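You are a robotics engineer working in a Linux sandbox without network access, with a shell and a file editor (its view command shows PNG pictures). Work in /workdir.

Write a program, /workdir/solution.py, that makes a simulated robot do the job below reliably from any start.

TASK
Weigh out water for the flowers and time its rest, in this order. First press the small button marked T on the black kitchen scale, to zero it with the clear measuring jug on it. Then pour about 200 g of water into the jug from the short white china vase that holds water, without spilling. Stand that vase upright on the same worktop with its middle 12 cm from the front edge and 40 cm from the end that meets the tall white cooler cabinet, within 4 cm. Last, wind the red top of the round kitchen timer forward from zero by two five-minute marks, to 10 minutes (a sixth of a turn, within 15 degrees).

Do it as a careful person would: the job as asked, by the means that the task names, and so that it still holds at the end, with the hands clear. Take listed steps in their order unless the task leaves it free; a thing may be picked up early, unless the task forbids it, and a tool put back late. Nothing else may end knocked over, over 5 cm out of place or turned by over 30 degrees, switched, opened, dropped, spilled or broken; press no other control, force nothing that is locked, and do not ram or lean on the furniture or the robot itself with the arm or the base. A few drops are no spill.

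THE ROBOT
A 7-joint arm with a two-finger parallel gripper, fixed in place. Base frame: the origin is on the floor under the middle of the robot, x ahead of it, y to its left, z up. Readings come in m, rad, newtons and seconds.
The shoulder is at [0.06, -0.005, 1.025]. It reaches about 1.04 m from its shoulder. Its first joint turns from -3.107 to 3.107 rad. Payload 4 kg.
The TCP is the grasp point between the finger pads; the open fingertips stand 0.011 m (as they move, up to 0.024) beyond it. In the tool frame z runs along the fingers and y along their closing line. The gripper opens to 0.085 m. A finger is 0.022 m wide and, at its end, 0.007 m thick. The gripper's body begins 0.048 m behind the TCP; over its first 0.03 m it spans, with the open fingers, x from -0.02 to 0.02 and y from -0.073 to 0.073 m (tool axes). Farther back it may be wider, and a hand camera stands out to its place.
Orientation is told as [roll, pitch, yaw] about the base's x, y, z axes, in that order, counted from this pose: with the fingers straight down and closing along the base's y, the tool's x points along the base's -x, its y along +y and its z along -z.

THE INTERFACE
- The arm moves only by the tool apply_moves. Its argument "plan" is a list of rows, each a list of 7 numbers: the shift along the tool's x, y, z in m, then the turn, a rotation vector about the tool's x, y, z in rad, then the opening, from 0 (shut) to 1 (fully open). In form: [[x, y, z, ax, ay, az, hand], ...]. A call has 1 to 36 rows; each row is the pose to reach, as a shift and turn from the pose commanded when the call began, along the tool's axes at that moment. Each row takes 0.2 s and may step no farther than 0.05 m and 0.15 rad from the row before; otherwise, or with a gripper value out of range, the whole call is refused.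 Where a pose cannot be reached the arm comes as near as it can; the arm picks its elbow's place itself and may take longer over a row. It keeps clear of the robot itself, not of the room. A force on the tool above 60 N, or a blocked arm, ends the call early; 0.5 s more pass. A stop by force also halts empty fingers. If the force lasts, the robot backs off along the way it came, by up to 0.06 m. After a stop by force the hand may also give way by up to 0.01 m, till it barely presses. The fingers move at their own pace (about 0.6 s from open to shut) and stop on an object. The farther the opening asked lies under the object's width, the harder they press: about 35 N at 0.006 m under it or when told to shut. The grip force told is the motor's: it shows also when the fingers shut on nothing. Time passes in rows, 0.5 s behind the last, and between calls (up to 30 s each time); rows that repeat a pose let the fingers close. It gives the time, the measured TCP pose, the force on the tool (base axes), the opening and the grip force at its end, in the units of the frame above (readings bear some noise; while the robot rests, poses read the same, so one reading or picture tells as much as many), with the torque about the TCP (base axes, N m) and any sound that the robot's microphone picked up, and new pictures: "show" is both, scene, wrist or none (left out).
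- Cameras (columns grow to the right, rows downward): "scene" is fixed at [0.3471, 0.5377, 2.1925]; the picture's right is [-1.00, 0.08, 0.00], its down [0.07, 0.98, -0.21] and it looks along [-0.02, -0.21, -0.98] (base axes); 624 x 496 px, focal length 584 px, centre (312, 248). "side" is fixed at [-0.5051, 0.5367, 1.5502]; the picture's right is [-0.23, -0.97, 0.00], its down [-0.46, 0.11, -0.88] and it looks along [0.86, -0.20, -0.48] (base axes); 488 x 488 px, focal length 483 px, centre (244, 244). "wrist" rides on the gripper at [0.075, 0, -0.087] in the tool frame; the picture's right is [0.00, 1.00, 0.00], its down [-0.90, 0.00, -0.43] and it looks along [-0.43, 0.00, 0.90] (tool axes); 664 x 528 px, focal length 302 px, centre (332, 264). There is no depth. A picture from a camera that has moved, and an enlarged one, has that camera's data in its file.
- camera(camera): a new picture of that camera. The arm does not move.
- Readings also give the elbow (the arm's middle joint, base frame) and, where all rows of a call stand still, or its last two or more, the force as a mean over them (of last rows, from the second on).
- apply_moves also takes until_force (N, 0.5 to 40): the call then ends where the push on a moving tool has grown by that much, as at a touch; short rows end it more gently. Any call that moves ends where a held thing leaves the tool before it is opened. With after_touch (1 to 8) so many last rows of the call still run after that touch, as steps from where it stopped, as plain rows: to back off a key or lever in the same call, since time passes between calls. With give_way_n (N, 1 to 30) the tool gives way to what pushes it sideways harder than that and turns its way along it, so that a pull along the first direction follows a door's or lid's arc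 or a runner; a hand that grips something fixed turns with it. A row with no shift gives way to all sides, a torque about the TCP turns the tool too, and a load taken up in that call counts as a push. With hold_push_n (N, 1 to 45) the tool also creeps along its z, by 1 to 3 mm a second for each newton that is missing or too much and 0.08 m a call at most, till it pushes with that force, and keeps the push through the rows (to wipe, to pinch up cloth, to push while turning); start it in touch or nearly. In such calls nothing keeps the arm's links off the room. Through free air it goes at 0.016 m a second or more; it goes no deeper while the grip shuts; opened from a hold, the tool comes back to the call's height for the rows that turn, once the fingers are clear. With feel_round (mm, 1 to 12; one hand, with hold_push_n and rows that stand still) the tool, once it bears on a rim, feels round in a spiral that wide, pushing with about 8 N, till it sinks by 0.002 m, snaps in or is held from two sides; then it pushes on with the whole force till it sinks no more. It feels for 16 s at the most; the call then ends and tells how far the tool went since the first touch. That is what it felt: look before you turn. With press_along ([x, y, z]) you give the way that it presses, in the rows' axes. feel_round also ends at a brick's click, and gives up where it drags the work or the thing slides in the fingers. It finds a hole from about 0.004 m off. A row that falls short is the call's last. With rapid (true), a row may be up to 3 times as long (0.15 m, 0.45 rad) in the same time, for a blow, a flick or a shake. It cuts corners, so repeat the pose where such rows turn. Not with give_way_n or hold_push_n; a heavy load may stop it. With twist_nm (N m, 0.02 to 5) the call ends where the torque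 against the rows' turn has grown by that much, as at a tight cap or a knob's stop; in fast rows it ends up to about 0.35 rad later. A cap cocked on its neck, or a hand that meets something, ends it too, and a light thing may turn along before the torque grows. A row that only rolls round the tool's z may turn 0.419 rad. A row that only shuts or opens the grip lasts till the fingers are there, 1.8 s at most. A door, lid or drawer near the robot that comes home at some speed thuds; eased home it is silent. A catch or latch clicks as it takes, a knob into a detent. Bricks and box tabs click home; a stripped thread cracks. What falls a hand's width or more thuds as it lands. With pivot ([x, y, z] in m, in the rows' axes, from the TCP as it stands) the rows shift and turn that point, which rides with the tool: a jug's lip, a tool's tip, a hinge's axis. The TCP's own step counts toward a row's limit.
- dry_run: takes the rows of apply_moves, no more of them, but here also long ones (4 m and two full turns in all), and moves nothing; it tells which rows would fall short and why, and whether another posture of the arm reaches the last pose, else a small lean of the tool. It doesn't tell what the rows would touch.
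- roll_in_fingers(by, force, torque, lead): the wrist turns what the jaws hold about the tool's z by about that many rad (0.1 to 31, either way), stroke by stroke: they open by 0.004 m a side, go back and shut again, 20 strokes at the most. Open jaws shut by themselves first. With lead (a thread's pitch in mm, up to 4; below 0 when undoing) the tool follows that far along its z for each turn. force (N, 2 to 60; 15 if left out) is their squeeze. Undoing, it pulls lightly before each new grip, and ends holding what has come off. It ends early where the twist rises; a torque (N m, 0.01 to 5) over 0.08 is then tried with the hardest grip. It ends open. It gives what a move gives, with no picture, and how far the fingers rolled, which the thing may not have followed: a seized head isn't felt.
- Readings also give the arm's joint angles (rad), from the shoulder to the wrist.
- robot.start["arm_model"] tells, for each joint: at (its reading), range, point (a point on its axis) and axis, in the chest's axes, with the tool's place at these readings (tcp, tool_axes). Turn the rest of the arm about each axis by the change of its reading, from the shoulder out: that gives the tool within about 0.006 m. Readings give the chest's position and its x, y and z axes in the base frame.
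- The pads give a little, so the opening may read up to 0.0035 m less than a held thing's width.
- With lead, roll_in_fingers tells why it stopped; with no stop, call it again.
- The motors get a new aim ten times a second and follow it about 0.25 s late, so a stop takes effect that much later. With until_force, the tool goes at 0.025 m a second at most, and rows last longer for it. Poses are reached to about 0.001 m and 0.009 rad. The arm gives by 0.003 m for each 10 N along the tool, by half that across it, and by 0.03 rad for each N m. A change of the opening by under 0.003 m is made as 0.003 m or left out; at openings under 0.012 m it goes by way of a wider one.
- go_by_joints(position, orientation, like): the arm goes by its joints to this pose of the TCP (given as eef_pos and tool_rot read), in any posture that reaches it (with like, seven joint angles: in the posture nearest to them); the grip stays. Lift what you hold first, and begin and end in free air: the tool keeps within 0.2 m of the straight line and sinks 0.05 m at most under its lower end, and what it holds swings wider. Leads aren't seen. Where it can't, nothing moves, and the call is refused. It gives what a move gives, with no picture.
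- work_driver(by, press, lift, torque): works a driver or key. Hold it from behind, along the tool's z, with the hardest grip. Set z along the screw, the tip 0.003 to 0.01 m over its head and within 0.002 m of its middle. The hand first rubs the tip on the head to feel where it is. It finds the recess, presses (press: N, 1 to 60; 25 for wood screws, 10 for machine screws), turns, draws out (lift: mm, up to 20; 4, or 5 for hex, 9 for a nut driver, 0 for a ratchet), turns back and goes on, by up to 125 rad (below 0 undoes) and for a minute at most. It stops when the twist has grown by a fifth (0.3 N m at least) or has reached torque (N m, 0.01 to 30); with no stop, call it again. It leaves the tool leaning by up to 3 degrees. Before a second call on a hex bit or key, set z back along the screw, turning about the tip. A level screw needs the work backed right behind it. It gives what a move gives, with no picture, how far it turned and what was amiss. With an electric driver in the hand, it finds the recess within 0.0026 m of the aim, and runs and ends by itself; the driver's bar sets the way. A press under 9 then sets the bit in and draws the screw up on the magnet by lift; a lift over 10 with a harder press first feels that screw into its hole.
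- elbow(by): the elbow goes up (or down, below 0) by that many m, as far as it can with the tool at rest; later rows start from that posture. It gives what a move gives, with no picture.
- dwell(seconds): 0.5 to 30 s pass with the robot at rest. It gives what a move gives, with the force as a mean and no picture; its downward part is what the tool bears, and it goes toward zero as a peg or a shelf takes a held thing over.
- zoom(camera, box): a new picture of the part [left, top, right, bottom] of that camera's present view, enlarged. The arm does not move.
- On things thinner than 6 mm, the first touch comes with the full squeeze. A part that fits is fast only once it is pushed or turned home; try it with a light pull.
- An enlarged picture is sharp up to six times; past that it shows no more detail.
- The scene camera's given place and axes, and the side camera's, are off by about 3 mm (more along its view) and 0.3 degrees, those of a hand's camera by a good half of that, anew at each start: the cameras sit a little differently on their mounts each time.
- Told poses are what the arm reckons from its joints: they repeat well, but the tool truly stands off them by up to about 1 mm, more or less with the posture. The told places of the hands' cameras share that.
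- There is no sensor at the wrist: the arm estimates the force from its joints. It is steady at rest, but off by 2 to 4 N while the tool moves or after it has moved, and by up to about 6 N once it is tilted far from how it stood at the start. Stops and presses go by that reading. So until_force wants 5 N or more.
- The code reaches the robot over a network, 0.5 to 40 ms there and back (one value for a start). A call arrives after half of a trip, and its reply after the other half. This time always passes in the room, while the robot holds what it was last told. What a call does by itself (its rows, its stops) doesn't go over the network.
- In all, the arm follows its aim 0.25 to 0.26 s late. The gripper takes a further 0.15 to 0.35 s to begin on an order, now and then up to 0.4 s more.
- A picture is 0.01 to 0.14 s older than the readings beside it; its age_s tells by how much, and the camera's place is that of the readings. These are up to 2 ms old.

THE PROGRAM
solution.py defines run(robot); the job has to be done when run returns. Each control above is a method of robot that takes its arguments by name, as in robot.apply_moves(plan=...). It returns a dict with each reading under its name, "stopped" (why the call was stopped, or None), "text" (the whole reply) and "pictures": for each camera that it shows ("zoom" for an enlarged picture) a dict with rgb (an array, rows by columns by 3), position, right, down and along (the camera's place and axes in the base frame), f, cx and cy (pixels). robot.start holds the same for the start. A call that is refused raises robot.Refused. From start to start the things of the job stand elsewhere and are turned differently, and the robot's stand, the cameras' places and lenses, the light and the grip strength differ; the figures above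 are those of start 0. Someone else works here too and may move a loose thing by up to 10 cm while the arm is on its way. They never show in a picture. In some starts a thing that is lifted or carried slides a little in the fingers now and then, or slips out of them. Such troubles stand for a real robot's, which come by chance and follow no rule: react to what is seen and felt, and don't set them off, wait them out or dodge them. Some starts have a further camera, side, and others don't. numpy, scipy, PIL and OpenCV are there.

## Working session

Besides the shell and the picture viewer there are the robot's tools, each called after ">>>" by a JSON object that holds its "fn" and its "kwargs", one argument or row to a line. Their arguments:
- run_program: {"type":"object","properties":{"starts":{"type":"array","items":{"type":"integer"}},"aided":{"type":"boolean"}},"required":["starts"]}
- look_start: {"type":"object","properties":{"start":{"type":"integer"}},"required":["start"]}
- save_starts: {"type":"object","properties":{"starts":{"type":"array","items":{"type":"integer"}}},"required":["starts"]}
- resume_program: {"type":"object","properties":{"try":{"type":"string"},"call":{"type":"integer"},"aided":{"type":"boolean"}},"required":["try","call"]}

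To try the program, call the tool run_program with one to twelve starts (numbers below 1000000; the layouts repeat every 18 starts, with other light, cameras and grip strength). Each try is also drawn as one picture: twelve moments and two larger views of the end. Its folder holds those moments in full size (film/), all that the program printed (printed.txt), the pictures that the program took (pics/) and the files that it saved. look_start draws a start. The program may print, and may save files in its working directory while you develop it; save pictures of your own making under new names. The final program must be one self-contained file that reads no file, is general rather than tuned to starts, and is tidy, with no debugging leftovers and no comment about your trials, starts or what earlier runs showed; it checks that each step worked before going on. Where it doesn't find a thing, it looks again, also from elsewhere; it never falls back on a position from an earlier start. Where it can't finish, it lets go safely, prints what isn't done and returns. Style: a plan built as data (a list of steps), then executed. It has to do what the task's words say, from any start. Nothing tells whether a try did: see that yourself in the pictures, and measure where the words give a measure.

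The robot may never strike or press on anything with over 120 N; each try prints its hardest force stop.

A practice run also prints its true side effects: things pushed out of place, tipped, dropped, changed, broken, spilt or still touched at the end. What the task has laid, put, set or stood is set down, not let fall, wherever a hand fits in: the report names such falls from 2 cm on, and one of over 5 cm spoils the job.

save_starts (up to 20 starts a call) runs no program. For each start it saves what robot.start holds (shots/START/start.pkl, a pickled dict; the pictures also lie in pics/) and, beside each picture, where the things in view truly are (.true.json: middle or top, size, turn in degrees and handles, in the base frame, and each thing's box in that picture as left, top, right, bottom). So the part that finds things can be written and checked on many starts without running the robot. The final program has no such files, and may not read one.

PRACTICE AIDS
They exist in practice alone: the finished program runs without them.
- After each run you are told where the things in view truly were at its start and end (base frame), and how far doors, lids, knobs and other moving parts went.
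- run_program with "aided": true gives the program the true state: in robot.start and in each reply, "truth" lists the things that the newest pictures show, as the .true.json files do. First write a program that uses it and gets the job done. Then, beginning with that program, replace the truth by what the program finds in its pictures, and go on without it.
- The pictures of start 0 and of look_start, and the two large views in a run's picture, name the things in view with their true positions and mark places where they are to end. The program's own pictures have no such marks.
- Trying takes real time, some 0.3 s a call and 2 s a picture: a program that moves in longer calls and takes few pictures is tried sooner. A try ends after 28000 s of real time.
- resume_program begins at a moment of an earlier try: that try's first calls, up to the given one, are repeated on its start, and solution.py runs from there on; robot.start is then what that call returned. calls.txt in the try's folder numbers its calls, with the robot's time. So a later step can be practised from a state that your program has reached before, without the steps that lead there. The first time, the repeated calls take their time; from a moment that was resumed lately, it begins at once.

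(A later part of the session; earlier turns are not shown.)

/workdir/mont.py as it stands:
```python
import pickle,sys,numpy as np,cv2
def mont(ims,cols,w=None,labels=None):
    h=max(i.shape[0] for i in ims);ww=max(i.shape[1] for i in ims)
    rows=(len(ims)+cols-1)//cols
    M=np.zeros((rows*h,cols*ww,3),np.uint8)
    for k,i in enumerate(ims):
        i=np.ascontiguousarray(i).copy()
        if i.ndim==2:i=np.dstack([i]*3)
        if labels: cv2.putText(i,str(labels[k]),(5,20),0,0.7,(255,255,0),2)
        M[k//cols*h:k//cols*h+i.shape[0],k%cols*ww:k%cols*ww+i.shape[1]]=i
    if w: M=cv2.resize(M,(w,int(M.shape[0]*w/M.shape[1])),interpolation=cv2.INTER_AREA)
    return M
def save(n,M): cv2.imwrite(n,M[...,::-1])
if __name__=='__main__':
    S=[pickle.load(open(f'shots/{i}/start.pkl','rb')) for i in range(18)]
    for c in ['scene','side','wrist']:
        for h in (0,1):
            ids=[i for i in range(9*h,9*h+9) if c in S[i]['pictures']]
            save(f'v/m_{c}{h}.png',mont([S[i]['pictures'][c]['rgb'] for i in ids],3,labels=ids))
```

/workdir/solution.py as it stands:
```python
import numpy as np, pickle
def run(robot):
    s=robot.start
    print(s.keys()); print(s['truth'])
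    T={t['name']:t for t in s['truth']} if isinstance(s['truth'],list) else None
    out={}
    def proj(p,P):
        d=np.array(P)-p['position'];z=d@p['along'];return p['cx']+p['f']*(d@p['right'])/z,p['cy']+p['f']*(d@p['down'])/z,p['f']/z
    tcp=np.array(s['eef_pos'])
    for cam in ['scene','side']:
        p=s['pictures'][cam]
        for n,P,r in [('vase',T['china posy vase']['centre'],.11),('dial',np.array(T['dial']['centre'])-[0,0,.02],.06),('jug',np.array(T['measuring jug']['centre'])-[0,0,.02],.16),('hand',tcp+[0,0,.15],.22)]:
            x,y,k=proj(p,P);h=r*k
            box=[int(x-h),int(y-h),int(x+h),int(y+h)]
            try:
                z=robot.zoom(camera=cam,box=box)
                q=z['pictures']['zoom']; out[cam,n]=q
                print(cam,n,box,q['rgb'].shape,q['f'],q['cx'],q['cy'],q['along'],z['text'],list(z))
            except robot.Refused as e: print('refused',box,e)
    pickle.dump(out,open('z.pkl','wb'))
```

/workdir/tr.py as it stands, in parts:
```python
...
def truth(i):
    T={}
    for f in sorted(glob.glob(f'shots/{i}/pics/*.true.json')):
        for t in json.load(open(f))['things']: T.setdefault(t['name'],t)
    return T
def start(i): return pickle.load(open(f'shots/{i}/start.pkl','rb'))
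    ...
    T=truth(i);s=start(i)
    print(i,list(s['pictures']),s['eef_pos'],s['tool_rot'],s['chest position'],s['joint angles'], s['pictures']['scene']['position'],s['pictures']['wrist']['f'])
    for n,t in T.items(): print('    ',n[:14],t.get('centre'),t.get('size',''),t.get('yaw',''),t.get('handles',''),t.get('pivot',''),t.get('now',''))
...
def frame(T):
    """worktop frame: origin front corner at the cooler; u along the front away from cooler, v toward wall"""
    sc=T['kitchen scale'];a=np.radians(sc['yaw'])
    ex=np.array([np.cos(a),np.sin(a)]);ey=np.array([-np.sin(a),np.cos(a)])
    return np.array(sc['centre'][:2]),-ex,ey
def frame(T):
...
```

View /workdir/v/a.png

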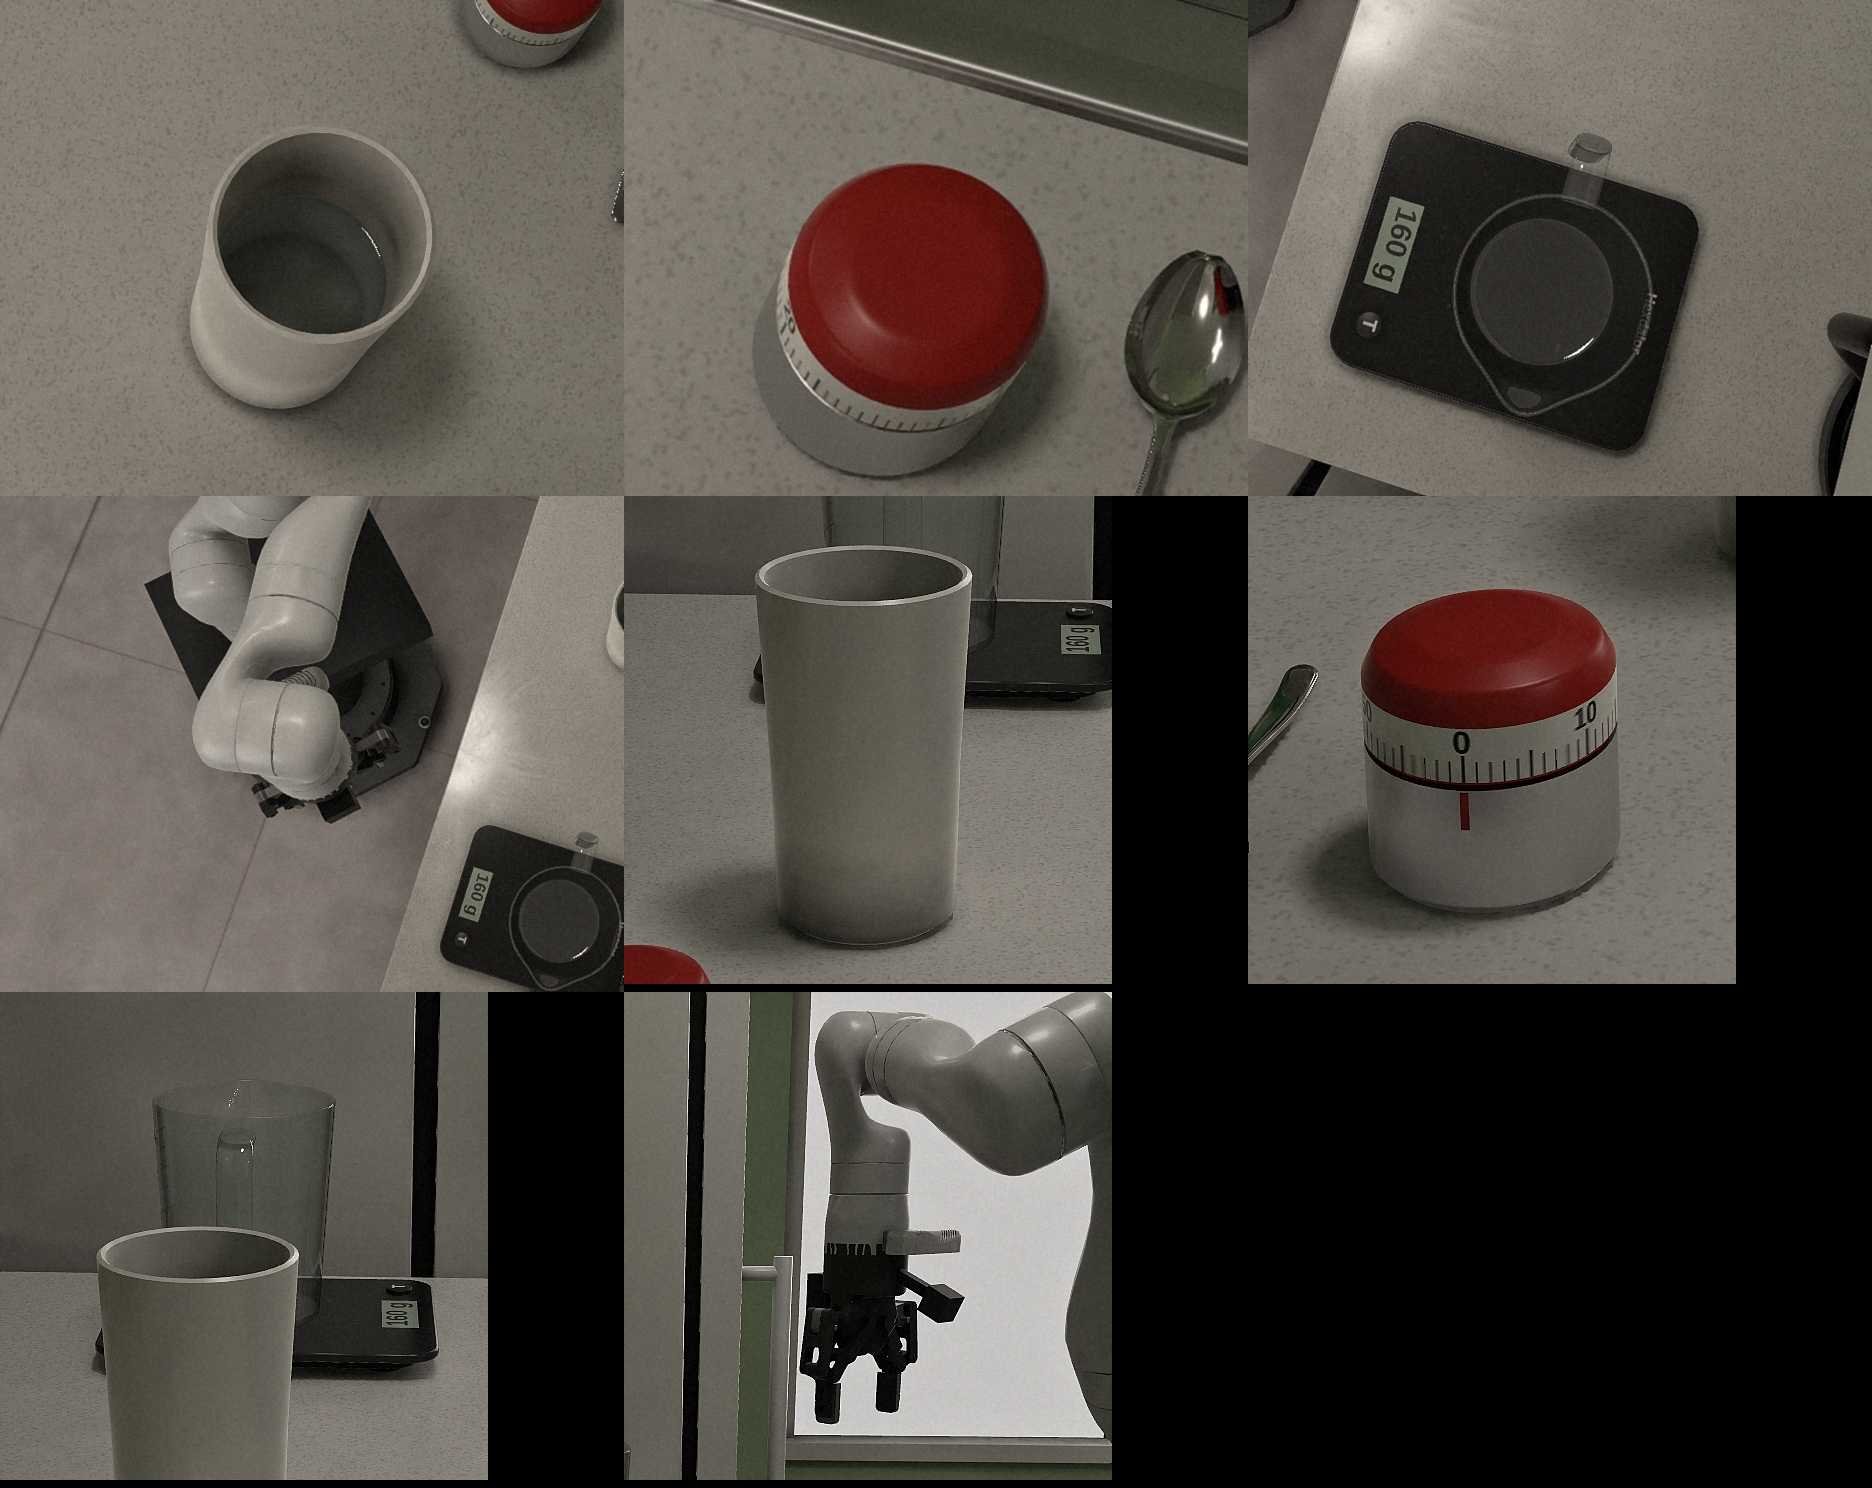

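View /workdir/v/b.png

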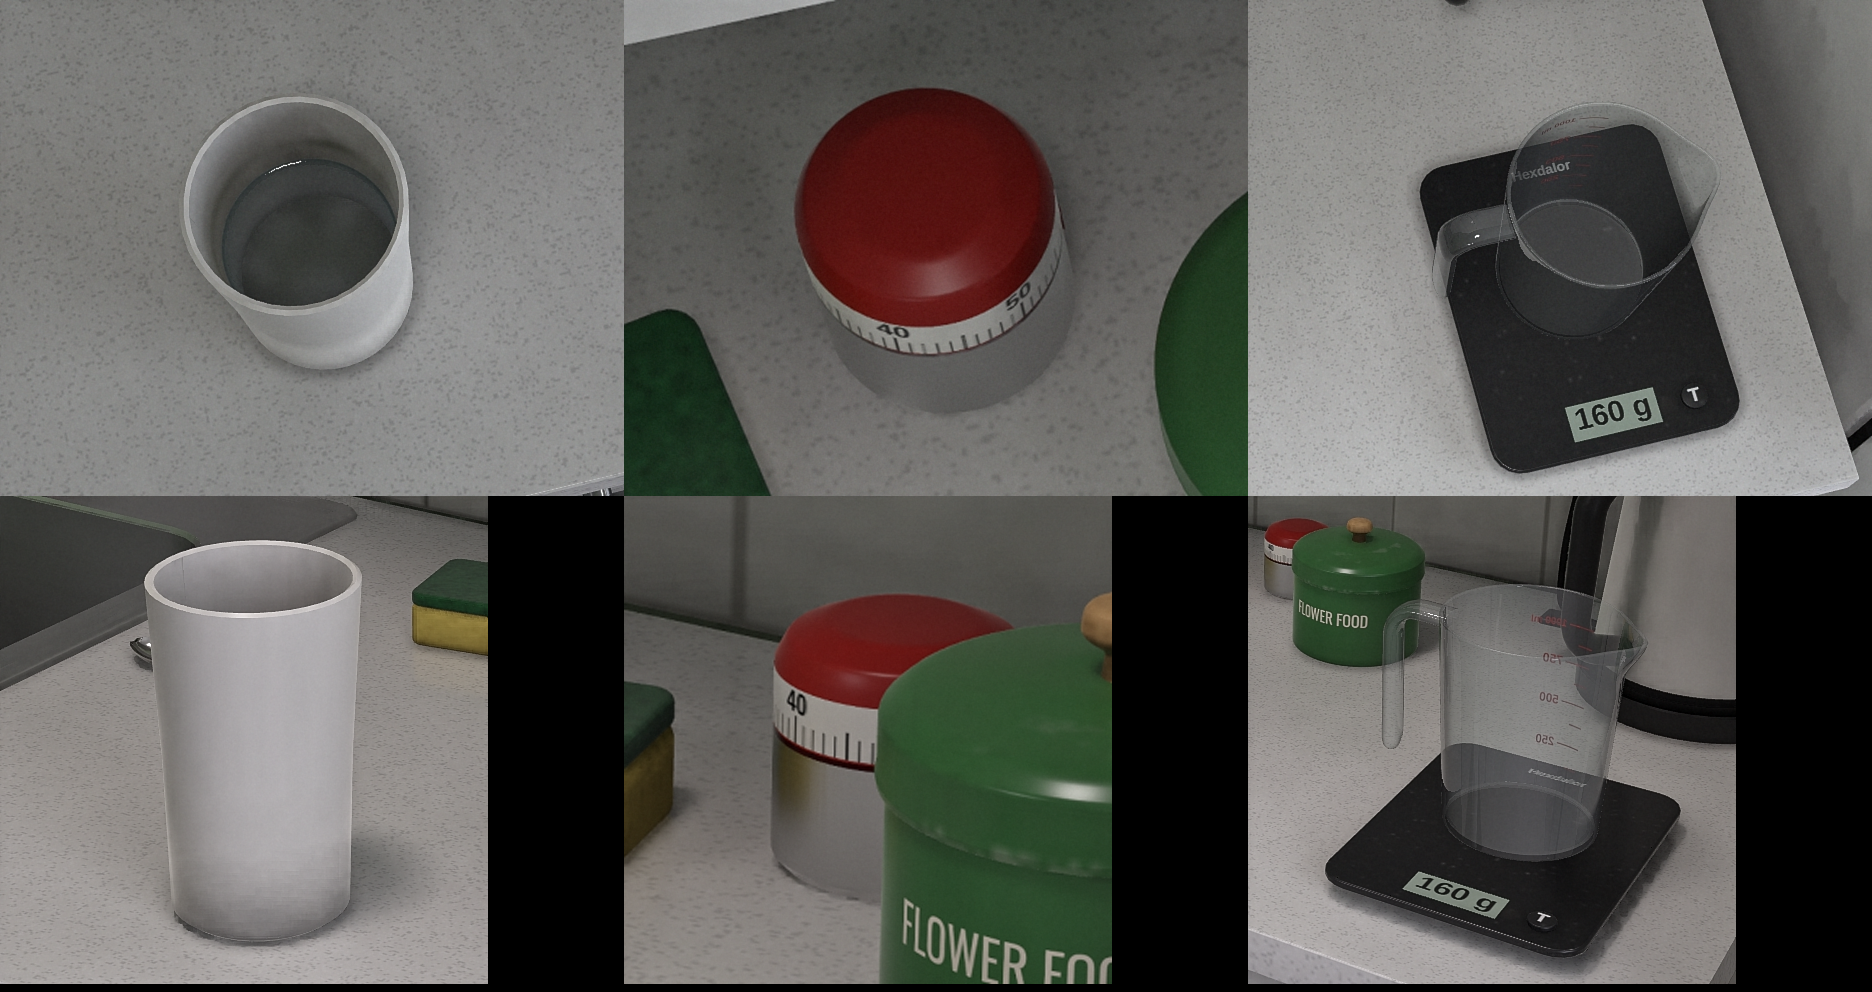

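```bash
cd /workdir; cat > prof.py <<'E'
import pickle,numpy as np,cv2
from scipy.ndimage import map_coordinates,gaussian_filter1d
from tr import *
from mont import *
outs=[]
for st in (14,6):
    Z=pickle.load(open(f'runs/002_start{st}/z.pkl','rb'));p=Z['side','vase']
    c=np.array(truth(st)['china posy vase']['centre'])
    d=c-p['position'];d[2]=0;d/=np.linalg.norm(d);s=np.array([d[1],-d[0],0])
    zs=np.arange(1.09,0.89,-0.00025);xs=np.arange(-.06,.06,.00025)
    P=c[None,None]*[1,1,0]+zs[:,None,None]*np.array([0,0,1])+xs[None,:,None]*s
    D=P-p['position'];z=D@p['along'];u=p['cx']+p['f']*(D@p['right'])/z-.5;v=p['cy']+p['f']*(D@p['down'])/z-.5
    im=cv2.remap(p['rgb'],u.astype('f4'),v.astype('f4'),cv2.INTER_CUBIC);outs.append(im)
    g=im.astype(float).mean(2)
    for zz in np.arange(1.065,.91,-.01):
        k=np.argmin(abs(zs-zz));row=g[k-8:k+8].mean(0);dr=abs(gaussian_filter1d(row,1.5,order=1))
        L=(xs<-.03);R=xs>.03
        l=xs[L][dr[L].argmax()];r=xs[R][dr[R].argmax()]
        print(st,round(zz-.91,3),round(l,4),round(r,4),round(r-l,4))
save('v/a.png',mont(outs,2))
E
python3 prof.py
```

```text
14 0.155 -0.0427 0.0533 0.096
14 0.145 -0.0422 0.0528 0.095
14 0.135 -0.0417 0.052 0.0938
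14 0.125 -0.0412 0.0515 0.0928
14 0.115 -0.0407 0.0508 0.0915
14 0.105 -0.0397 0.05 0.0898
14 0.095 -0.039 0.0495 0.0885
14 0.085 -0.0382 0.049 0.0873
14 0.075 -0.0377 0.0483 0.086
14 0.065 -0.0372 0.048 0.0853
14 0.055 -0.037 0.0478 0.0848
14 0.045 -0.0365 0.0475 0.084
14 0.035 -0.0372 0.047 0.0843
14 0.025 -0.037 0.0468 0.0838
14 0.015 -0.0367 0.0465 0.0833
14 0.005 -0.0365 0.046 0.0825
6 0.155 -0.05 0.046 0.096
6 0.145 -0.0492 0.0455 0.0948
6 0.135 -0.0487 0.0448 0.0935
6 0.125 -0.048 0.0445 0.0925
6 0.115 -0.0477 0.0438 0.0915
6 0.105 -0.047 0.0433 0.0903
6 0.095 -0.046 0.0428 0.0888
6 0.085 -0.0455 0.042 0.0875
6 0.075 -0.045 0.0415 0.0865
6 0.065 -0.0445 0.041 0.0855
6 0.055 -0.044 0.0408 0.0848
6 0.045 -0.0437 0.0408 0.0845
6 0.035 -0.0432 0.0403 0.0835
6 0.025 -0.0432 0.0398 0.083
6 0.015 -0.0422 0.0398 0.082
6 0.005 -0.0417 0.0378 0.0795
```

View /workdir/v/a.png

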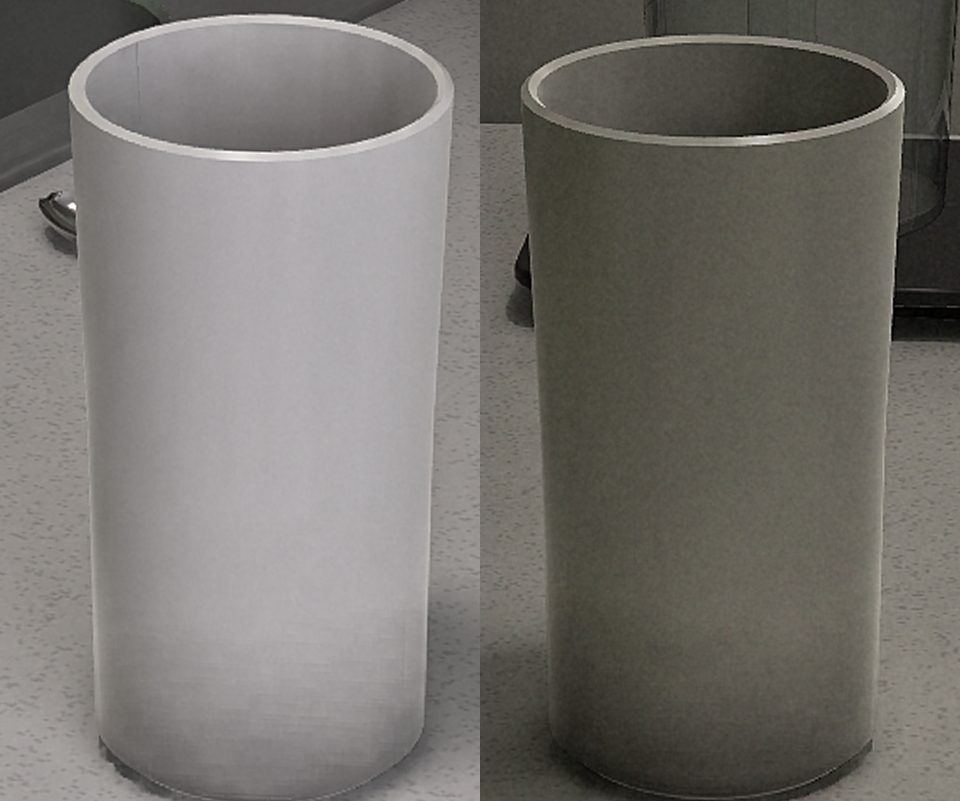

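```bash
cd /workdir; cat >> tr.py <<'E'
def WF(i):
    """4x4 base<-worktop; origin at the front corner by the cooler, X toward the cooler, Y toward the wall"""
    o,u,v=frame(truth(i%18));M=np.eye(4);M[:2,0]=-u;M[:2,1]=v;M[:2,3]=o-.15*u-.16*v;return M
def camW(i,c):
    p=dict(start(i)['pictures'][c]);M=WF(i);R=M[:3,:3].T
    p['position']=R@(p['position']-M[:3,3])
    for k in('right','down','along'):p[k]=R@p[k]
    return p
def proj(p,P):
    d=np.array(P,float)-p['position'];z=d@p['along'];return np.stack([p['cx']+p['f']*(d@p['right'])/z,p['cy']+p['f']*(d@p['down'])/z],-1)
def ray(p,u,v):
    d=p['along']+(u-p['cx'])/p['f']*p['right']+(v-p['cy'])/p['f']*p['down'];return d/np.linalg.norm(d)
def tri(obs):
    A=np.zeros((3,3));b=np.zeros(3)
    for i,c,u,v in obs:
        p=camW(i,c);d=ray(p,u,v);Q=np.eye(3)-np.outer(d,d);A+=Q;b+=Q@p['position']
    X=np.linalg.solve(A,b);return X.round(3),[np.linalg.norm(proj(camW(i,c),X)-[u,v]).round(1) for i,c,u,v in obs]
E
cat > t.py <<'E'
from tr import *
# side montage coords
def s(i,x,y): k=i%9; return (i,'side',x-488*(k%3),y-488*(k//3))
def c(i,x,y): k=i%9; return (i,'scene',x-624*(k%3),y-496*(k//3))
print('corner',tri([c(9,503,249),c(10,1109,359),c(15,457,1443),c(14,1759,787),c(12,226,935),s(0,351,249),s(2,1273,243)]))
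print('cab front right bottom',tri([s(1,678,54),s(3,239,541),s(6,193,1033),s(4,759,540),s(5,1184,540),s(8,1145,1046),s(9,184,45),s(15,269,1027)]))
print('cab front left bottom',tri([s(2,1133,150),s(16,709,1119),s(12,133,592),s(14,1106,550),s(15,75,1064)]))
print('cooler handle top',tri([s(9,322,119),s(6,335,1107),s(12,254,631),s(4,905,618),s(16,783,1081)]))
print('cooler handle bot',tri([s(9,318,242),s(6,331,1236),s(12,251,743),s(3,370,741),s(2,1286,228)]))
print('kettle knob',tri([s(0,181,147),s(1,593,169),s(2,1087,176),s(3,151,660),s(6,102,1157),s(16,584,1158)]))
print('cab handle low R',tri([s(14,1290,537),s(0,176,35),s(1,623,22)]))
print('tap top',tri([s(14,1085,605),s(2,985,353),s(12,0,760)]))
E
python3 t.py
cat > ov.py <<'E'
from tr import *
from mont import *
def box(im,p,lo,hi,col):
    import itertools
    C=list(itertools.product(*zip(lo,hi)))
    for a in C:
        for b in C:
            if sum(x!=y for x,y in zip(a,b))==1:
                P=np.linspace(a,b,60);P=P[(P-p['position'])@p['along']>.1]
                if len(P)>1: cv2.polylines(im,[(proj(p,P)*2).astype(np.int32)],False,col,1)
ims=[]
for i,cn in [(14,'side'),(9,'side'),(10,'scene'),(7,'scene')]:
    p=camW(i,cn);im=cv2.resize(p['rgb'],None,fx=2,fy=2)
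    box(im,p,(-1.6,0,.87),(0,.62,.91),(255,255,0))
    box(im,p,(-.8,.28,1.45),(0,.62,2.1),(0,255,255))
    box(im,p,(0.03,.0,0),(.7,.62,1.95),(255,0,255))
    ims.append(im)
save('v/a.png',mont(ims,2,w=1900))
E
python3 ov.py
```

```text
corner (array([-0.003,  0.001,  0.909]), [np.float64(6.4), np.float64(2.7), np.float64(2.6), np.float64(1.7), np.float64(3.6), np.float64(1.8), np.float64(1.3)])
cab front right bottom (array([0.004, 0.292, 1.425]), [np.float64(3.1), np.float64(3.2), np.float64(2.9), np.float64(1.3), np.float64(0.6), np.float64(2.6), np.float64(5.0), np.float64(3.0)])
cab front left bottom (array([-0.791,  0.291,  1.422]), [np.float64(1.7), np.float64(4.3), np.float64(1.3), np.float64(1.5), np.float64(2.1)])
cooler handle top (array([ 0.091, -0.051,  1.25 ]), [np.float64(2.7), np.float64(1.6), np.float64(1.2), np.float64(0.4), np.float64(1.9)])
cooler handle bot (array([ 0.135, -0.054,  0.903]), [np.float64(2.2), np.float64(1.6), np.float64(3.4), np.float64(1.2), np.float64(1.8)])
kettle knob (array([-0.136,  0.474,  1.152]), [np.float64(0.2), np.float64(3.9), np.float64(2.8), np.float64(4.9), np.float64(4.3), np.float64(3.8)])
cab handle low R (array([-0.348,  0.274,  1.461]), [np.float64(2.5), np.float64(8.1), np.float64(8.3)])
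tap top (array([-1.022,  0.449,  1.263]), [np.float64(5.1), np.float64(9.2), np.float64(3.3)])
```

View /workdir/v/a.png

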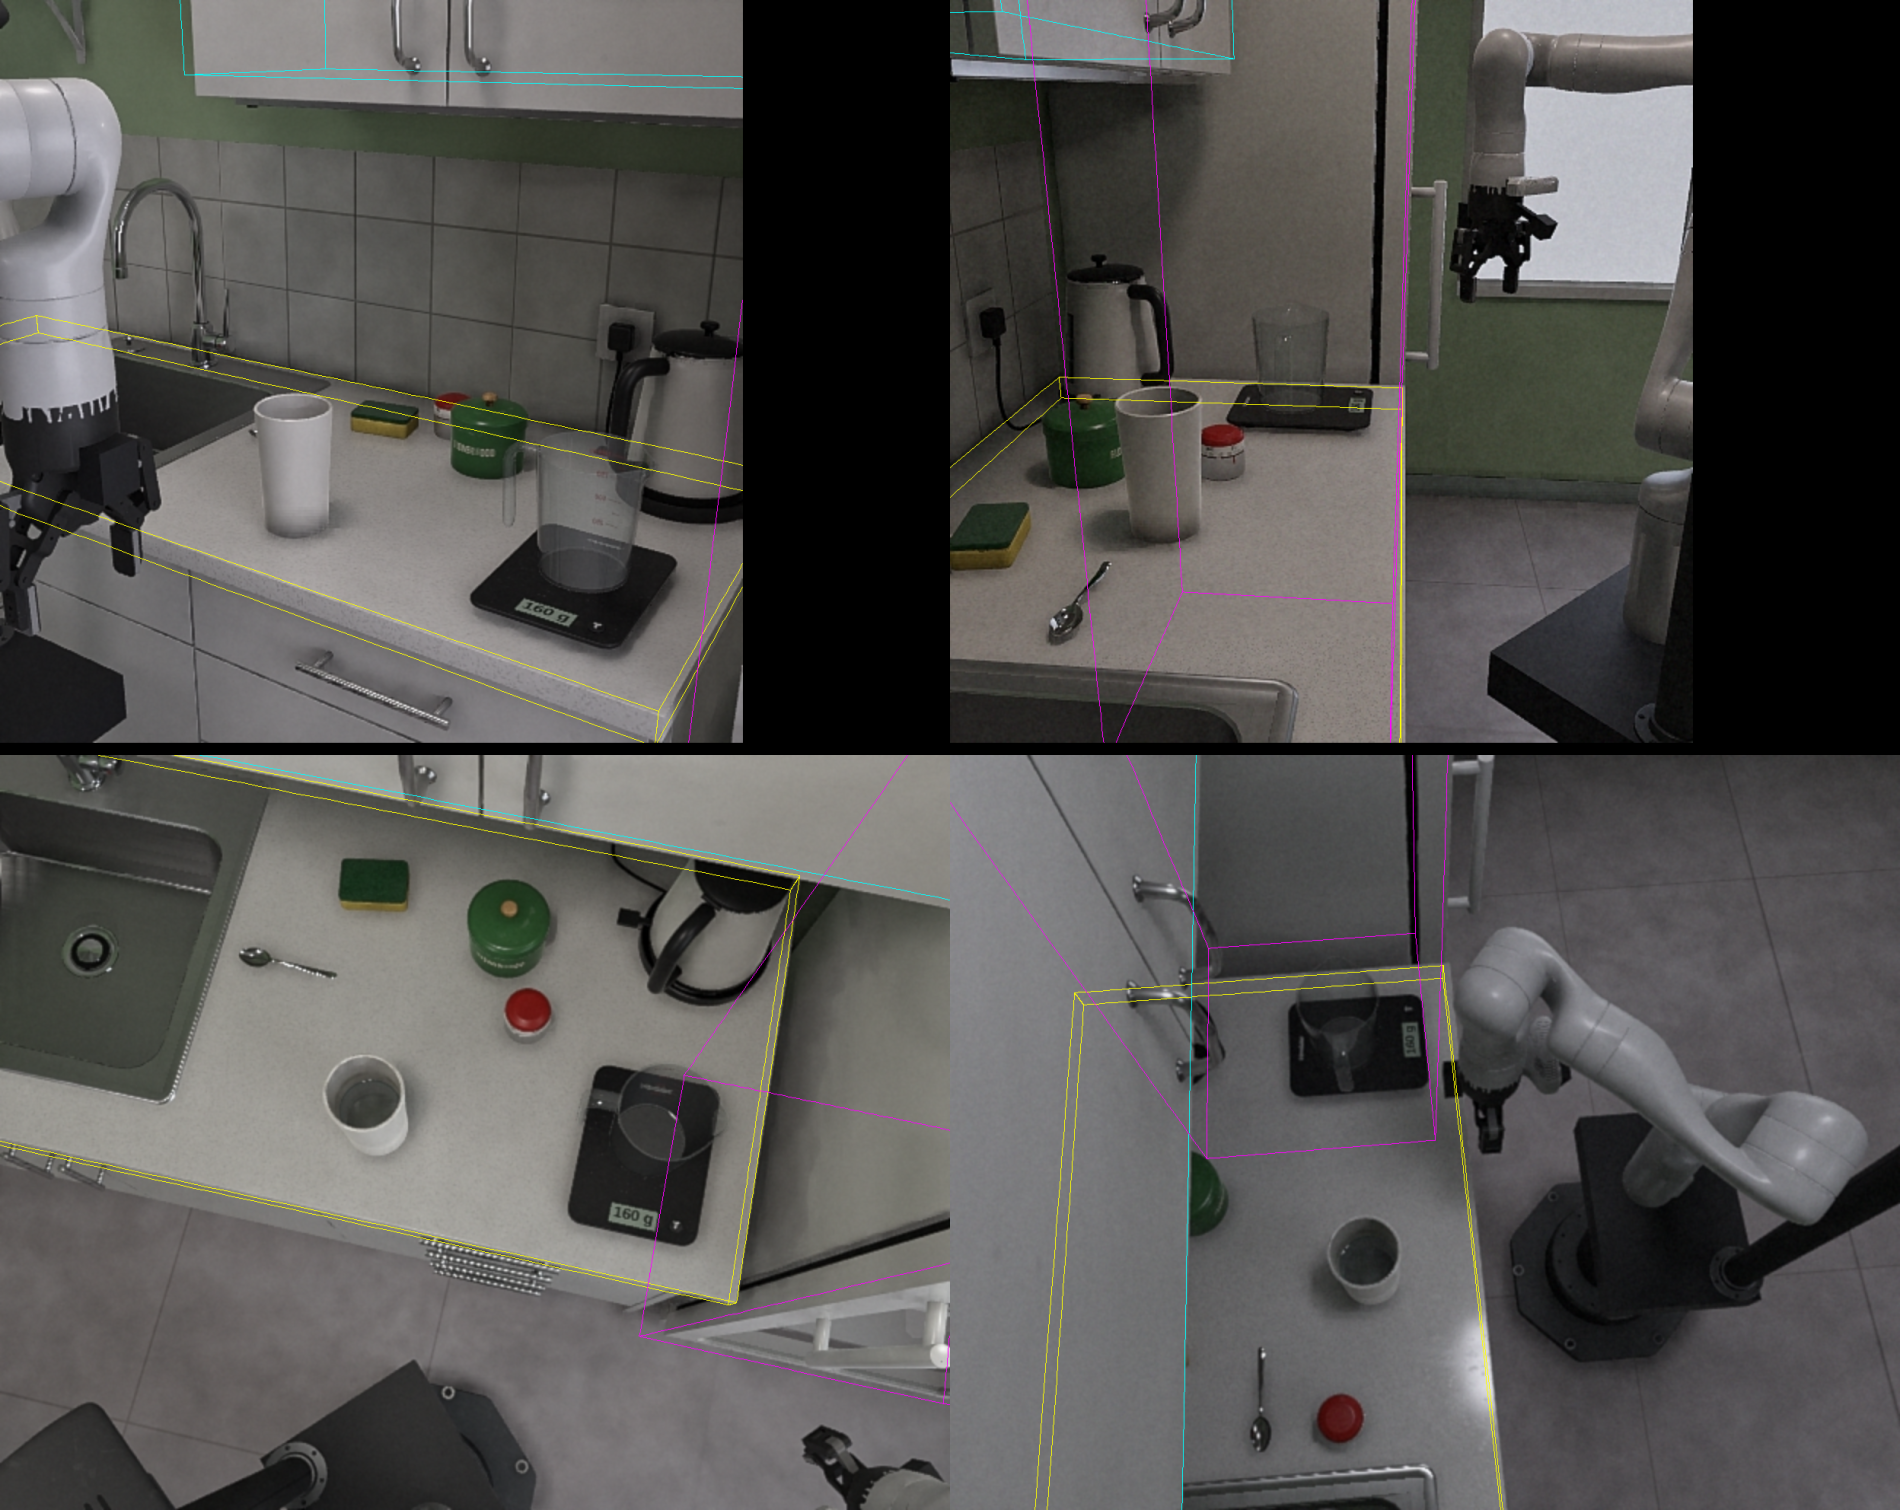

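```bash
cd /workdir; mkdir -p dev; cat > dev/base.py <<'E'
import numpy as np, pickle, cv2
from scipy.spatial.transform import Rotation as Rot
np.set_printoptions(precision=4,suppress=True,linewidth=200)
DOWN=np.diag([-1.,1,-1])
def pose(R,p):
    T=np.eye(4);T[:3,:3]=R;T[:3,3]=p;return T
def rot(axis,deg): return Rot.from_rotvec(np.array(axis,float)/np.linalg.norm(axis)*np.radians(deg)).as_matrix()
def hand(az,lean=0):
    """fingers down, camera side toward azimuth az; lean>0 tips the fingers toward the camera side"""
    return rot([0,0,1],az)@rot([0,1,0],-lean)@np.diag([1.,-1,-1])
class A:
    def __init__(s,robot):
        s.r=robot;s.last=robot.start;s.open=min(1,robot.start['grip_width']/.085);s.log=[];s.T0={}
        s.note(robot.start)
        T=s.T0
        j=T['measuring jug'];a=np.radians(round((j['yaw']-180)/45)*45)
        R=rot([0,0,1],np.degrees(a));b=np.array(T['kitchen scale tare button']['centre'])*[1,1,0]
        s.W=pose(R,b-R@[-.095,.074,0]);s.Wi=np.linalg.inv(s.W)
    def note(s,r):
        for t in r.get('truth') or []: s.T0[t['name']]=t
        if 'eef_pos' in r: s.last=r;s.log.append((r['eef_pos'],r['tool_rot'],r['joint angles']))
        return r
    def true(s,n): return (s.Wi@np.r_[s.T0[n]['centre'],1])[:3]
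    def now(s): return s.Wi@pose(Rot.from_euler('xyz',s.last['tool_rot']).as_matrix()@DOWN,s.last['eef_pos'])
    def go(s,Ts,v=.04,w=.12,o=None,hold=0,**k):
        if isinstance(Ts,np.ndarray):Ts=[Ts]
        if o is not None:s.open=o
        P=[];a=s.now()
        for b in Ts:
            rv=Rot.from_matrix(a[:3,:3].T@b[:3,:3]).as_rotvec();n=int(max(1,np.ceil(max(np.linalg.norm(b[:3,3]-a[:3,3])/v,np.linalg.norm(rv)/w))))
            P+=[pose(a[:3,:3]@Rot.from_rotvec(rv*t).as_matrix(),a[:3,3]+(b[:3,3]-a[:3,3])*t) for t in np.arange(1,n+1)/n];a=b
        P+=[P[-1]]*hold
        ref=s.now()
        for i in range(0,len(P),36):
            I=np.linalg.inv(ref);rows=[]
            for T in P[i:i+36]:
                D=I@T;rows.append([*map(float,D[:3,3]),*map(float,Rot.from_matrix(D[:3,:3]).as_rotvec()),s.open])
            r=s.note(s.r.apply_moves(plan=rows,**k));ref=T
            if r['stopped']:print('STOP',r['stopped']);break
        n=s.now();print('t',r['time_s'],'at',n[:3,3],'err',n[:3,3]-P[-1][:3,3],Rot.from_matrix(n[:3,:3]@P[-1][:3,:3].T).as_rotvec(),'q',r['joint angles'],'F',r['ft_force'],r['wrist_torque'],'g',r['grip_width'],r['gripper_force'])
        return r
    def grip(s,o,n=1):
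        s.open=o;r=s.note(s.r.apply_moves(plan=[[0,0,0,0,0,0,o]]*n));print('grip',r['text'].replace('\n',' | ')[:260]);return r
    def jump(s,T,like=None):
        B=s.W@T;k={} if like is None else {'like':list(like)}
        r=s.note(s.r.go_by_joints(position=B[:3,3].tolist(),orientation=Rot.from_matrix(B[:3,:3]@DOWN).as_euler('xyz').tolist(),**k));print('jump',r['text'].replace('\n',' | '));return r
    def inW(s,p):
        p=dict(p);R=s.Wi[:3,:3];p['position']=R@p['position']+s.Wi[:3,3]
        for k in('right','down','along'):p[k]=R@p[k]
        return p
    def cam(s,c): return s.inW(s.note(s.r.camera(camera=c))['pictures'][c])
    def zoom(s,c,P,r):
        p=s.fixed[c];d=np.array(P)-p['position'];z=d@p['along'];x=p['cx']+p['f']*(d@p['right'])/z;y=p['cy']+p['f']*(d@p['down'])/z;h=r*p['f']/z
        H,W=p['rgb'].shape[:2]
        box=[int(max(0,x-h)),int(max(0,y-h)),int(min(W,x+h)),int(min(H,y+h))]
        return s.inW(s.note(s.r.zoom(camera=c,box=box))['pictures']['zoom'])
E
cat > dev/e1.py <<'E'
def run(robot):
    a=A(robot);a.fixed={c:a.inW(p) for c,p in robot.start['pictures'].items()};out={}
    print(a.now())
    T=a.now();T[:3,3]=[-.2,-.03,1.15];a.go(T)
    T[:3,3]=[-.3,.0,1.15];a.go(T)
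    az=np.degrees(np.arctan2(T[1,0],T[0,0]));print(az)
    for z in (-180,-225,-270):
        a.go(pose(hand(z),[-.3,.0,1.15]))
        if z!=-225: out[z]=(a.zoom('side',[-.3,0,1.32],.25),a.zoom('side',[-.3,0,1.22],.12),a.now())
    a.go(pose(hand(90,20),[-.2,.03,1.15]));a.cam('wrist')
    a.grip(0)
    out['c']=(a.zoom('side',[-.2,0,1.32],.25),a.zoom('side',[-.2,0,1.22],.12),a.now())
    a.go(pose(hand(90,20),[-.095,.04,1.05]));a.cam('wrist')
    b=a.true('kitchen scale tare button')
    a.go(pose(hand(90,15),[-.095,.074,.95]-.024*hand(90,15)[:,2]-[0,-.0,0]));a.cam('wrist');a.zoom('side',[-.12,.1,1.0],.15)
    r=a.go(pose(hand(90,15),[-.095,.074,.92]-.024*hand(90,15)[:,2]),v=.002,until_force=6);print(r['text']);a.zoom('side',b,.05)
    a.go(pose(hand(90,20),[-.095,.03,1.05]));a.cam('wrist')
    a.go(pose(hand(90,20),[-.3,.0,1.15]));a.zoom('scene',[-.15,.075,.93],.05)
    v=a.true('china posy vase')
    a.go(pose(hand(90,20),[v[0],v[1]-.1,1.15]),o=.5);a.cam('wrist')
    a.go(pose(hand(90,10),[v[0]+.046,v[1]-.03,1.12]));a.cam('wrist')
    pickle.dump((out,a.log,a.W),open('o.pkl','wb'))
E
cat dev/base.py dev/e1.py > solution.py
```

```text
(no output)
```

>>> {"fn": "run_program", "kwargs": {
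  "starts": [6],
  "aided": true
}}

```text
start 6: the program ran to its end; ended at 19 s after 33 calls; force stops 0; side effects: none; picture: runs/003_start6/film.png
truly, at the start (base frame, m): kitchen scale tare button middle [0.579, 0.063, 0.929], slid to -0.0 (shut 0.0, open 0.002); china posy vase middle [0.356, 0.431, 0.99], turned -124.0 degrees; measuring jug middle [0.603, 0.186, 1.0], turned 135.0 degrees; right sink unit worktop top [0.545, 0.428, 0.91], turned -45.0 degrees; dial middle [0.274, 0.616, 0.958], turned to 0.0 degrees (shut 0.0, open 355.0); kitchen scale middle [0.601, 0.163, 0.919], turned -45.0 degrees
truly, at the end (base frame, m): kitchen scale tare button middle [0.579, 0.063, 0.929], slid to -0.0 (shut 0.0, open 0.002); china posy vase middle [0.356, 0.431, 0.99], turned -124.0 degrees; measuring jug middle [0.603, 0.186, 1.0], turned 135.0 degrees; right sink unit worktop top [0.545, 0.428, 0.91], turned -45.0 degrees; dial middle [0.274, 0.616, 0.958], turned to 0.0 degrees (shut 0.0, open 355.0); kitchen scale middle [0.601, 0.163, 0.919], turned -45.0 degrees; top sink unit drawer middle [0.54, 0.344, 0.787], slid to 0.0 (shut 0.0, open 0.475)
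truly, parts that move: kitchen scale tare button slides from 0 (shut) to 2 (open) mm: -0 at the start, -0 to -0 on the way, -0 at the end; dial turns from 0 (shut) to 355 (open) degrees: 0 at the start, 0 to 0 on the way, 0 at the end; top sink unit drawer slides from 0 (shut) to 475 (open) mm: 0 at the start, 0 to 0 on the way, 0 at the end
 g 0.0851 0.1
t 5.4 at [-0.2994 -0.0017  1.1481] err [ 0.0006 -0.0017 -0.0019] [ 0.0036 -0.0069  1.8922] q [-1.852, -0.792, -1.051, 1.408, -0.777, 2.047, -3.067] F [1.0, -0.4, 0.8] [0.07, 0.35, -0.04] g 0.0851 0.0
t 6.2 at [-0.2981 -0.0027  1.1471] err [-0.0981 -0.0327 -0.0029] [-0.2365 -0.334   1.8583] q [-1.855, -0.794, -1.049, 1.414, -0.778, 2.046, -3.068] F [0.3, 0.4, 0.5] [-0.03, 0.33, -0.02] g 0.0851 0.0
grip time_s: 8.0 | eef_pos: [0.3814, 0.1525, 1.1472] | tool_rot: [0.012, -0.005, -0.473] | ft_force: [0.5, -0.2, -0.5] | mean force: [0.54, -0.04, -0.4] | wrist_torque: [0.08, 0.41, -0.05] | grip_width: 0.0 | gripper_force: 35.6 | joint angles: [-1.854, -0.792, -1.
t 8.8 at [-0.2962 -0.0029  1.1461] err [-0.2012 -0.0429  0.0961] [-0.2311 -0.3372  1.8482] q [-1.866, -0.803, -1.038, 1.421, -0.789, 2.053, -3.06] F [0.5, -0.8, 0.2] [0.15, 0.33, -0.02] g 0.0 35.0
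t 9.6 at [-0.2931 -0.0031  1.1425] err [-0.1981 -0.0709  0.1693] [-0.1652 -0.2607  1.8401] q [-1.873, -0.805, -1.038, 1.435, -0.796, 2.044, -3.065] F [0.7, -0.2, 0.7] [0.04, 0.34, -0.03] g 0.0 35.2
t 15.5 at [-0.2807 -0.0012  1.1225] err [-0.1857 -0.069   0.1793] [-0.1531 -0.2752  1.7383] q [-1.925, -0.873, -0.991, 1.508, -0.862, 2.042, -3.063] F [0.9, -0.5, 0.6] [0.05, 0.38, 0.2] g 0.0 35.8
time_s: 15.5
eef_pos: [0.3945, 0.1411, 1.1225]
tool_rot: [0.051, -0.01, -0.599]
ft_force: [0.9, -0.5, 0.6]
wrist_torque: [0.05, 0.38, 0.2]
grip_width: 0.0
gripper_force: 35.8
joint angles: [-1.925, -0.873, -0.991, 1.508, -0.862, 2.042, -3.063]
elbow: [0.1649, 0.3081, 1.2908]
joints allow a turn about the tool's z of: [0.0, -6.283]
chest position: [-0.0001, 0.0, 1.0249]
chest axes: [[1.0, 0.0, 0.0], [0.0, 1.0, 0.0], [0.0, 0.0, 1.0]]
t 16.3 at [-0.2807 -0.0012  1.1225] err [-0.1857 -0.0312  0.0725] [-0.2165 -0.3513  1.7271] q [-1.925, -0.873, -0.991, 1.508, -0.862, 2.042, -3.063] F [0.9, -0.4, 0.4] [0.04, 0.38, 0.2] g 0.0 35.1
t 17.0 at [-0.2806 -0.0014  1.1216] err [ 0.0194 -0.0014 -0.0284] [-0.2184 -0.3509  1.7191] q [-1.925, -0.874, -0.99, 1.511, -0.864, 2.042, -3.068] F [0.8, 0.0, 0.5] [-0.03, 0.29, 0.18] g 0.0 35.5
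t 18.3 at [-0.2815 -0.0027  1.1213] err [ 0.2314 -0.0793 -0.0287] [-0.2191 -0.3501  1.7142] q [-1.929, -0.885, -0.974, 1.517, -0.869, 2.053, -3.061] F [2.0, -0.1, 0.8] [0.03, 0.36, 0.07] g 0.0429 0.0
t 19.0 at [-0.2813 -0.0026  1.1202] err [ 0.1856 -0.1491  0.0002] [-0.089  -0.1994  1.7329] q [-1.929, -0.887, -0.974, 1.52, -0.869, 2.051, -3.06] F [1.9, -0.6, 0.6] [0.12, 0.31, 0.05] g 0.0429 0.0
```

```bash
cd /workdir; head -8 runs/003_start6/printed.txt; cat > dev/kin.py <<'E'
def screw(axis,point,angle):
    K=np.array([[0,-axis[2],axis[1]],[axis[2],0,-axis[0]],[-axis[1],axis[0],0]])
    R=np.eye(3)+np.sin(angle)*K+(1-np.cos(angle))*K@K
    return pose(R,point-R@point)
class Kin:
    def __init__(s,start,Wi):
        m=start['arm_model'];C=Wi@pose(np.array(start['chest axes']).T,start['chest position'])
        s.at=np.array(m['at']);s.lo,s.hi=np.array(m['range']).T
        s.pt=np.array(m['point'])@C[:3,:3].T+C[:3,3];s.ax=np.array(m['axis'])@C[:3,:3].T;s.ax/=np.linalg.norm(s.ax,axis=1)[:,None]
        s.tool=C@pose(Rot.from_matrix(np.array(m['tool_axes']).T).as_matrix(),m['tcp'])
    def fk(s,q):
        G=np.eye(4);P=[];X=[]
        for i in range(7):
            P.append(G[:3,:3]@s.pt[i]+G[:3,3]);X.append(G[:3,:3]@s.ax[i]);G=G@screw(s.ax[i],s.pt[i],q[i]-s.at[i])
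        return G@s.tool,np.array(P),np.array(X)
    def jac(s,q):
        T,P,X=s.fk(q);return T,np.vstack([np.cross(X,T[:3,3]-P).T,X.T])
    def ik(s,G,q,n=30,lim=True):
        q=np.array(q,float)
        for _ in range(n):
            T,J=s.jac(q);e=np.r_[G[:3,3]-T[:3,3],Rot.from_matrix(G[:3,:3]@T[:3,:3].T).as_rotvec()]
            if np.linalg.norm(e)<1e-4:break
            d=J.T@np.linalg.solve(J@J.T+1e-4*np.eye(6),e);q=q+d*min(1,.3/abs(d).max())
            if lim:q=np.clip(q,s.lo,s.hi)
        return q,np.linalg.norm(e)
E
cat > t.py <<'E'
exec(open('dev/base.py').read());exec(open('dev/kin.py').read())
import tr
out,log,W=pickle.load(open('runs/003_start6/o.pkl','rb'));Wi=np.linalg.inv(W)
K=Kin(tr.start(6),Wi)
Ts=[Wi@pose(Rot.from_euler('xyz',l[1]).as_matrix()@DOWN,l[0]) for l in log]
for i in range(1,6):
    q=np.array(log[i-1][2]);a,b=Ts[i-1],Ts[i];rv=Rot.from_matrix(a[:3,:3].T@b[:3,:3]).as_rotvec()
    for t in np.linspace(0,1,20): q,e=K.ik(pose(a[:3,:3]@Rot.from_rotvec(rv*t).as_matrix(),a[:3,3]+(b[:3,3]-a[:3,3])*t),q)
    print(q,np.array(log[i][2]),K.fk(log[i][2])[0][:3,3]-b[:3,3])
from mont import *
save('v/a.png',mont([out[k][j]['rgb'] for j in (0,1) for k in out],3))
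E
python3 t.py
```

```text
[[-0.7071 -0.7071  0.0028 -0.221 ]
 [-0.7071  0.7071 -0.     -0.0936]
 [-0.002  -0.002  -1.      1.1294]
 [ 0.      0.      0.      1.    ]]
t 1.2 at [-0.1996 -0.0299  1.1491] err [ 0.0004  0.0001 -0.0009] [-0.0064  0.0021  0.    ] q [-2.087, -0.578, -1.412, 1.333, -0.59, 1.855, -2.623] F [1.2, -1.1, 1.4] [0.05, 0.27, 0.12] g 0.0851 0.1
t 2.3 at [-0.3003 -0.0005  1.1511] err [-0.0003 -0.0005  0.0011] [ 0.0028 -0.0057 -0.001 ] q [-1.745, -0.625, -1.251, 1.395, -0.627, 1.89, -2.812] F [2.0, -1.9, 0.4] [0.22, 0.41, 0.03] g 0.0851 0.0
-135.0
t 3.9 at [-0.3001 -0.001   1.1495] err [-0.0001 -0.001  -0.0005] [ 0.0078 -0.0038  0.3284] q [-1.852, -0.791, -1.051, 1.403, -0.778, 2.051, -3.063] F [0.5, 0.9, 1.1] [-0.14, 0.28, -0.04] g 0.0851 0.1
[-2.0874 -0.5754 -1.4167  1.3335 -0.5876  1.8541 -2.6261] [-2.087 -0.578 -1.412  1.333 -0.59   1.855 -2.623] [0.0003 0.0001 0.0002]
[-1.749  -0.6274 -1.25    1.3935 -0.6288  1.893  -2.8073] [-1.745 -0.625 -1.251  1.395 -0.627  1.89  -2.812] [-0.0005 -0.     -0.    ]
[-1.8519 -0.7916 -1.0501  1.4045 -0.78    2.042  -3.0543] [-1.852 -0.791 -1.051  1.403 -0.778  2.051 -3.063] [ 0.0001 -0.0003  0.0003]
[-1.8556 -0.7948 -1.0492  1.4086 -0.7805  2.042  -3.0543] [-1.852 -0.792 -1.051  1.408 -0.778  2.047 -3.067] [0.0001 0.0001 0.0005]
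[-1.8556 -0.7948 -1.0492  1.4086 -0.7805  2.042  -3.0543] [-1.852 -0.792 -1.051  1.408 -0.777  2.047 -3.067] [ 0.0001 -0.0002  0.0004]
```

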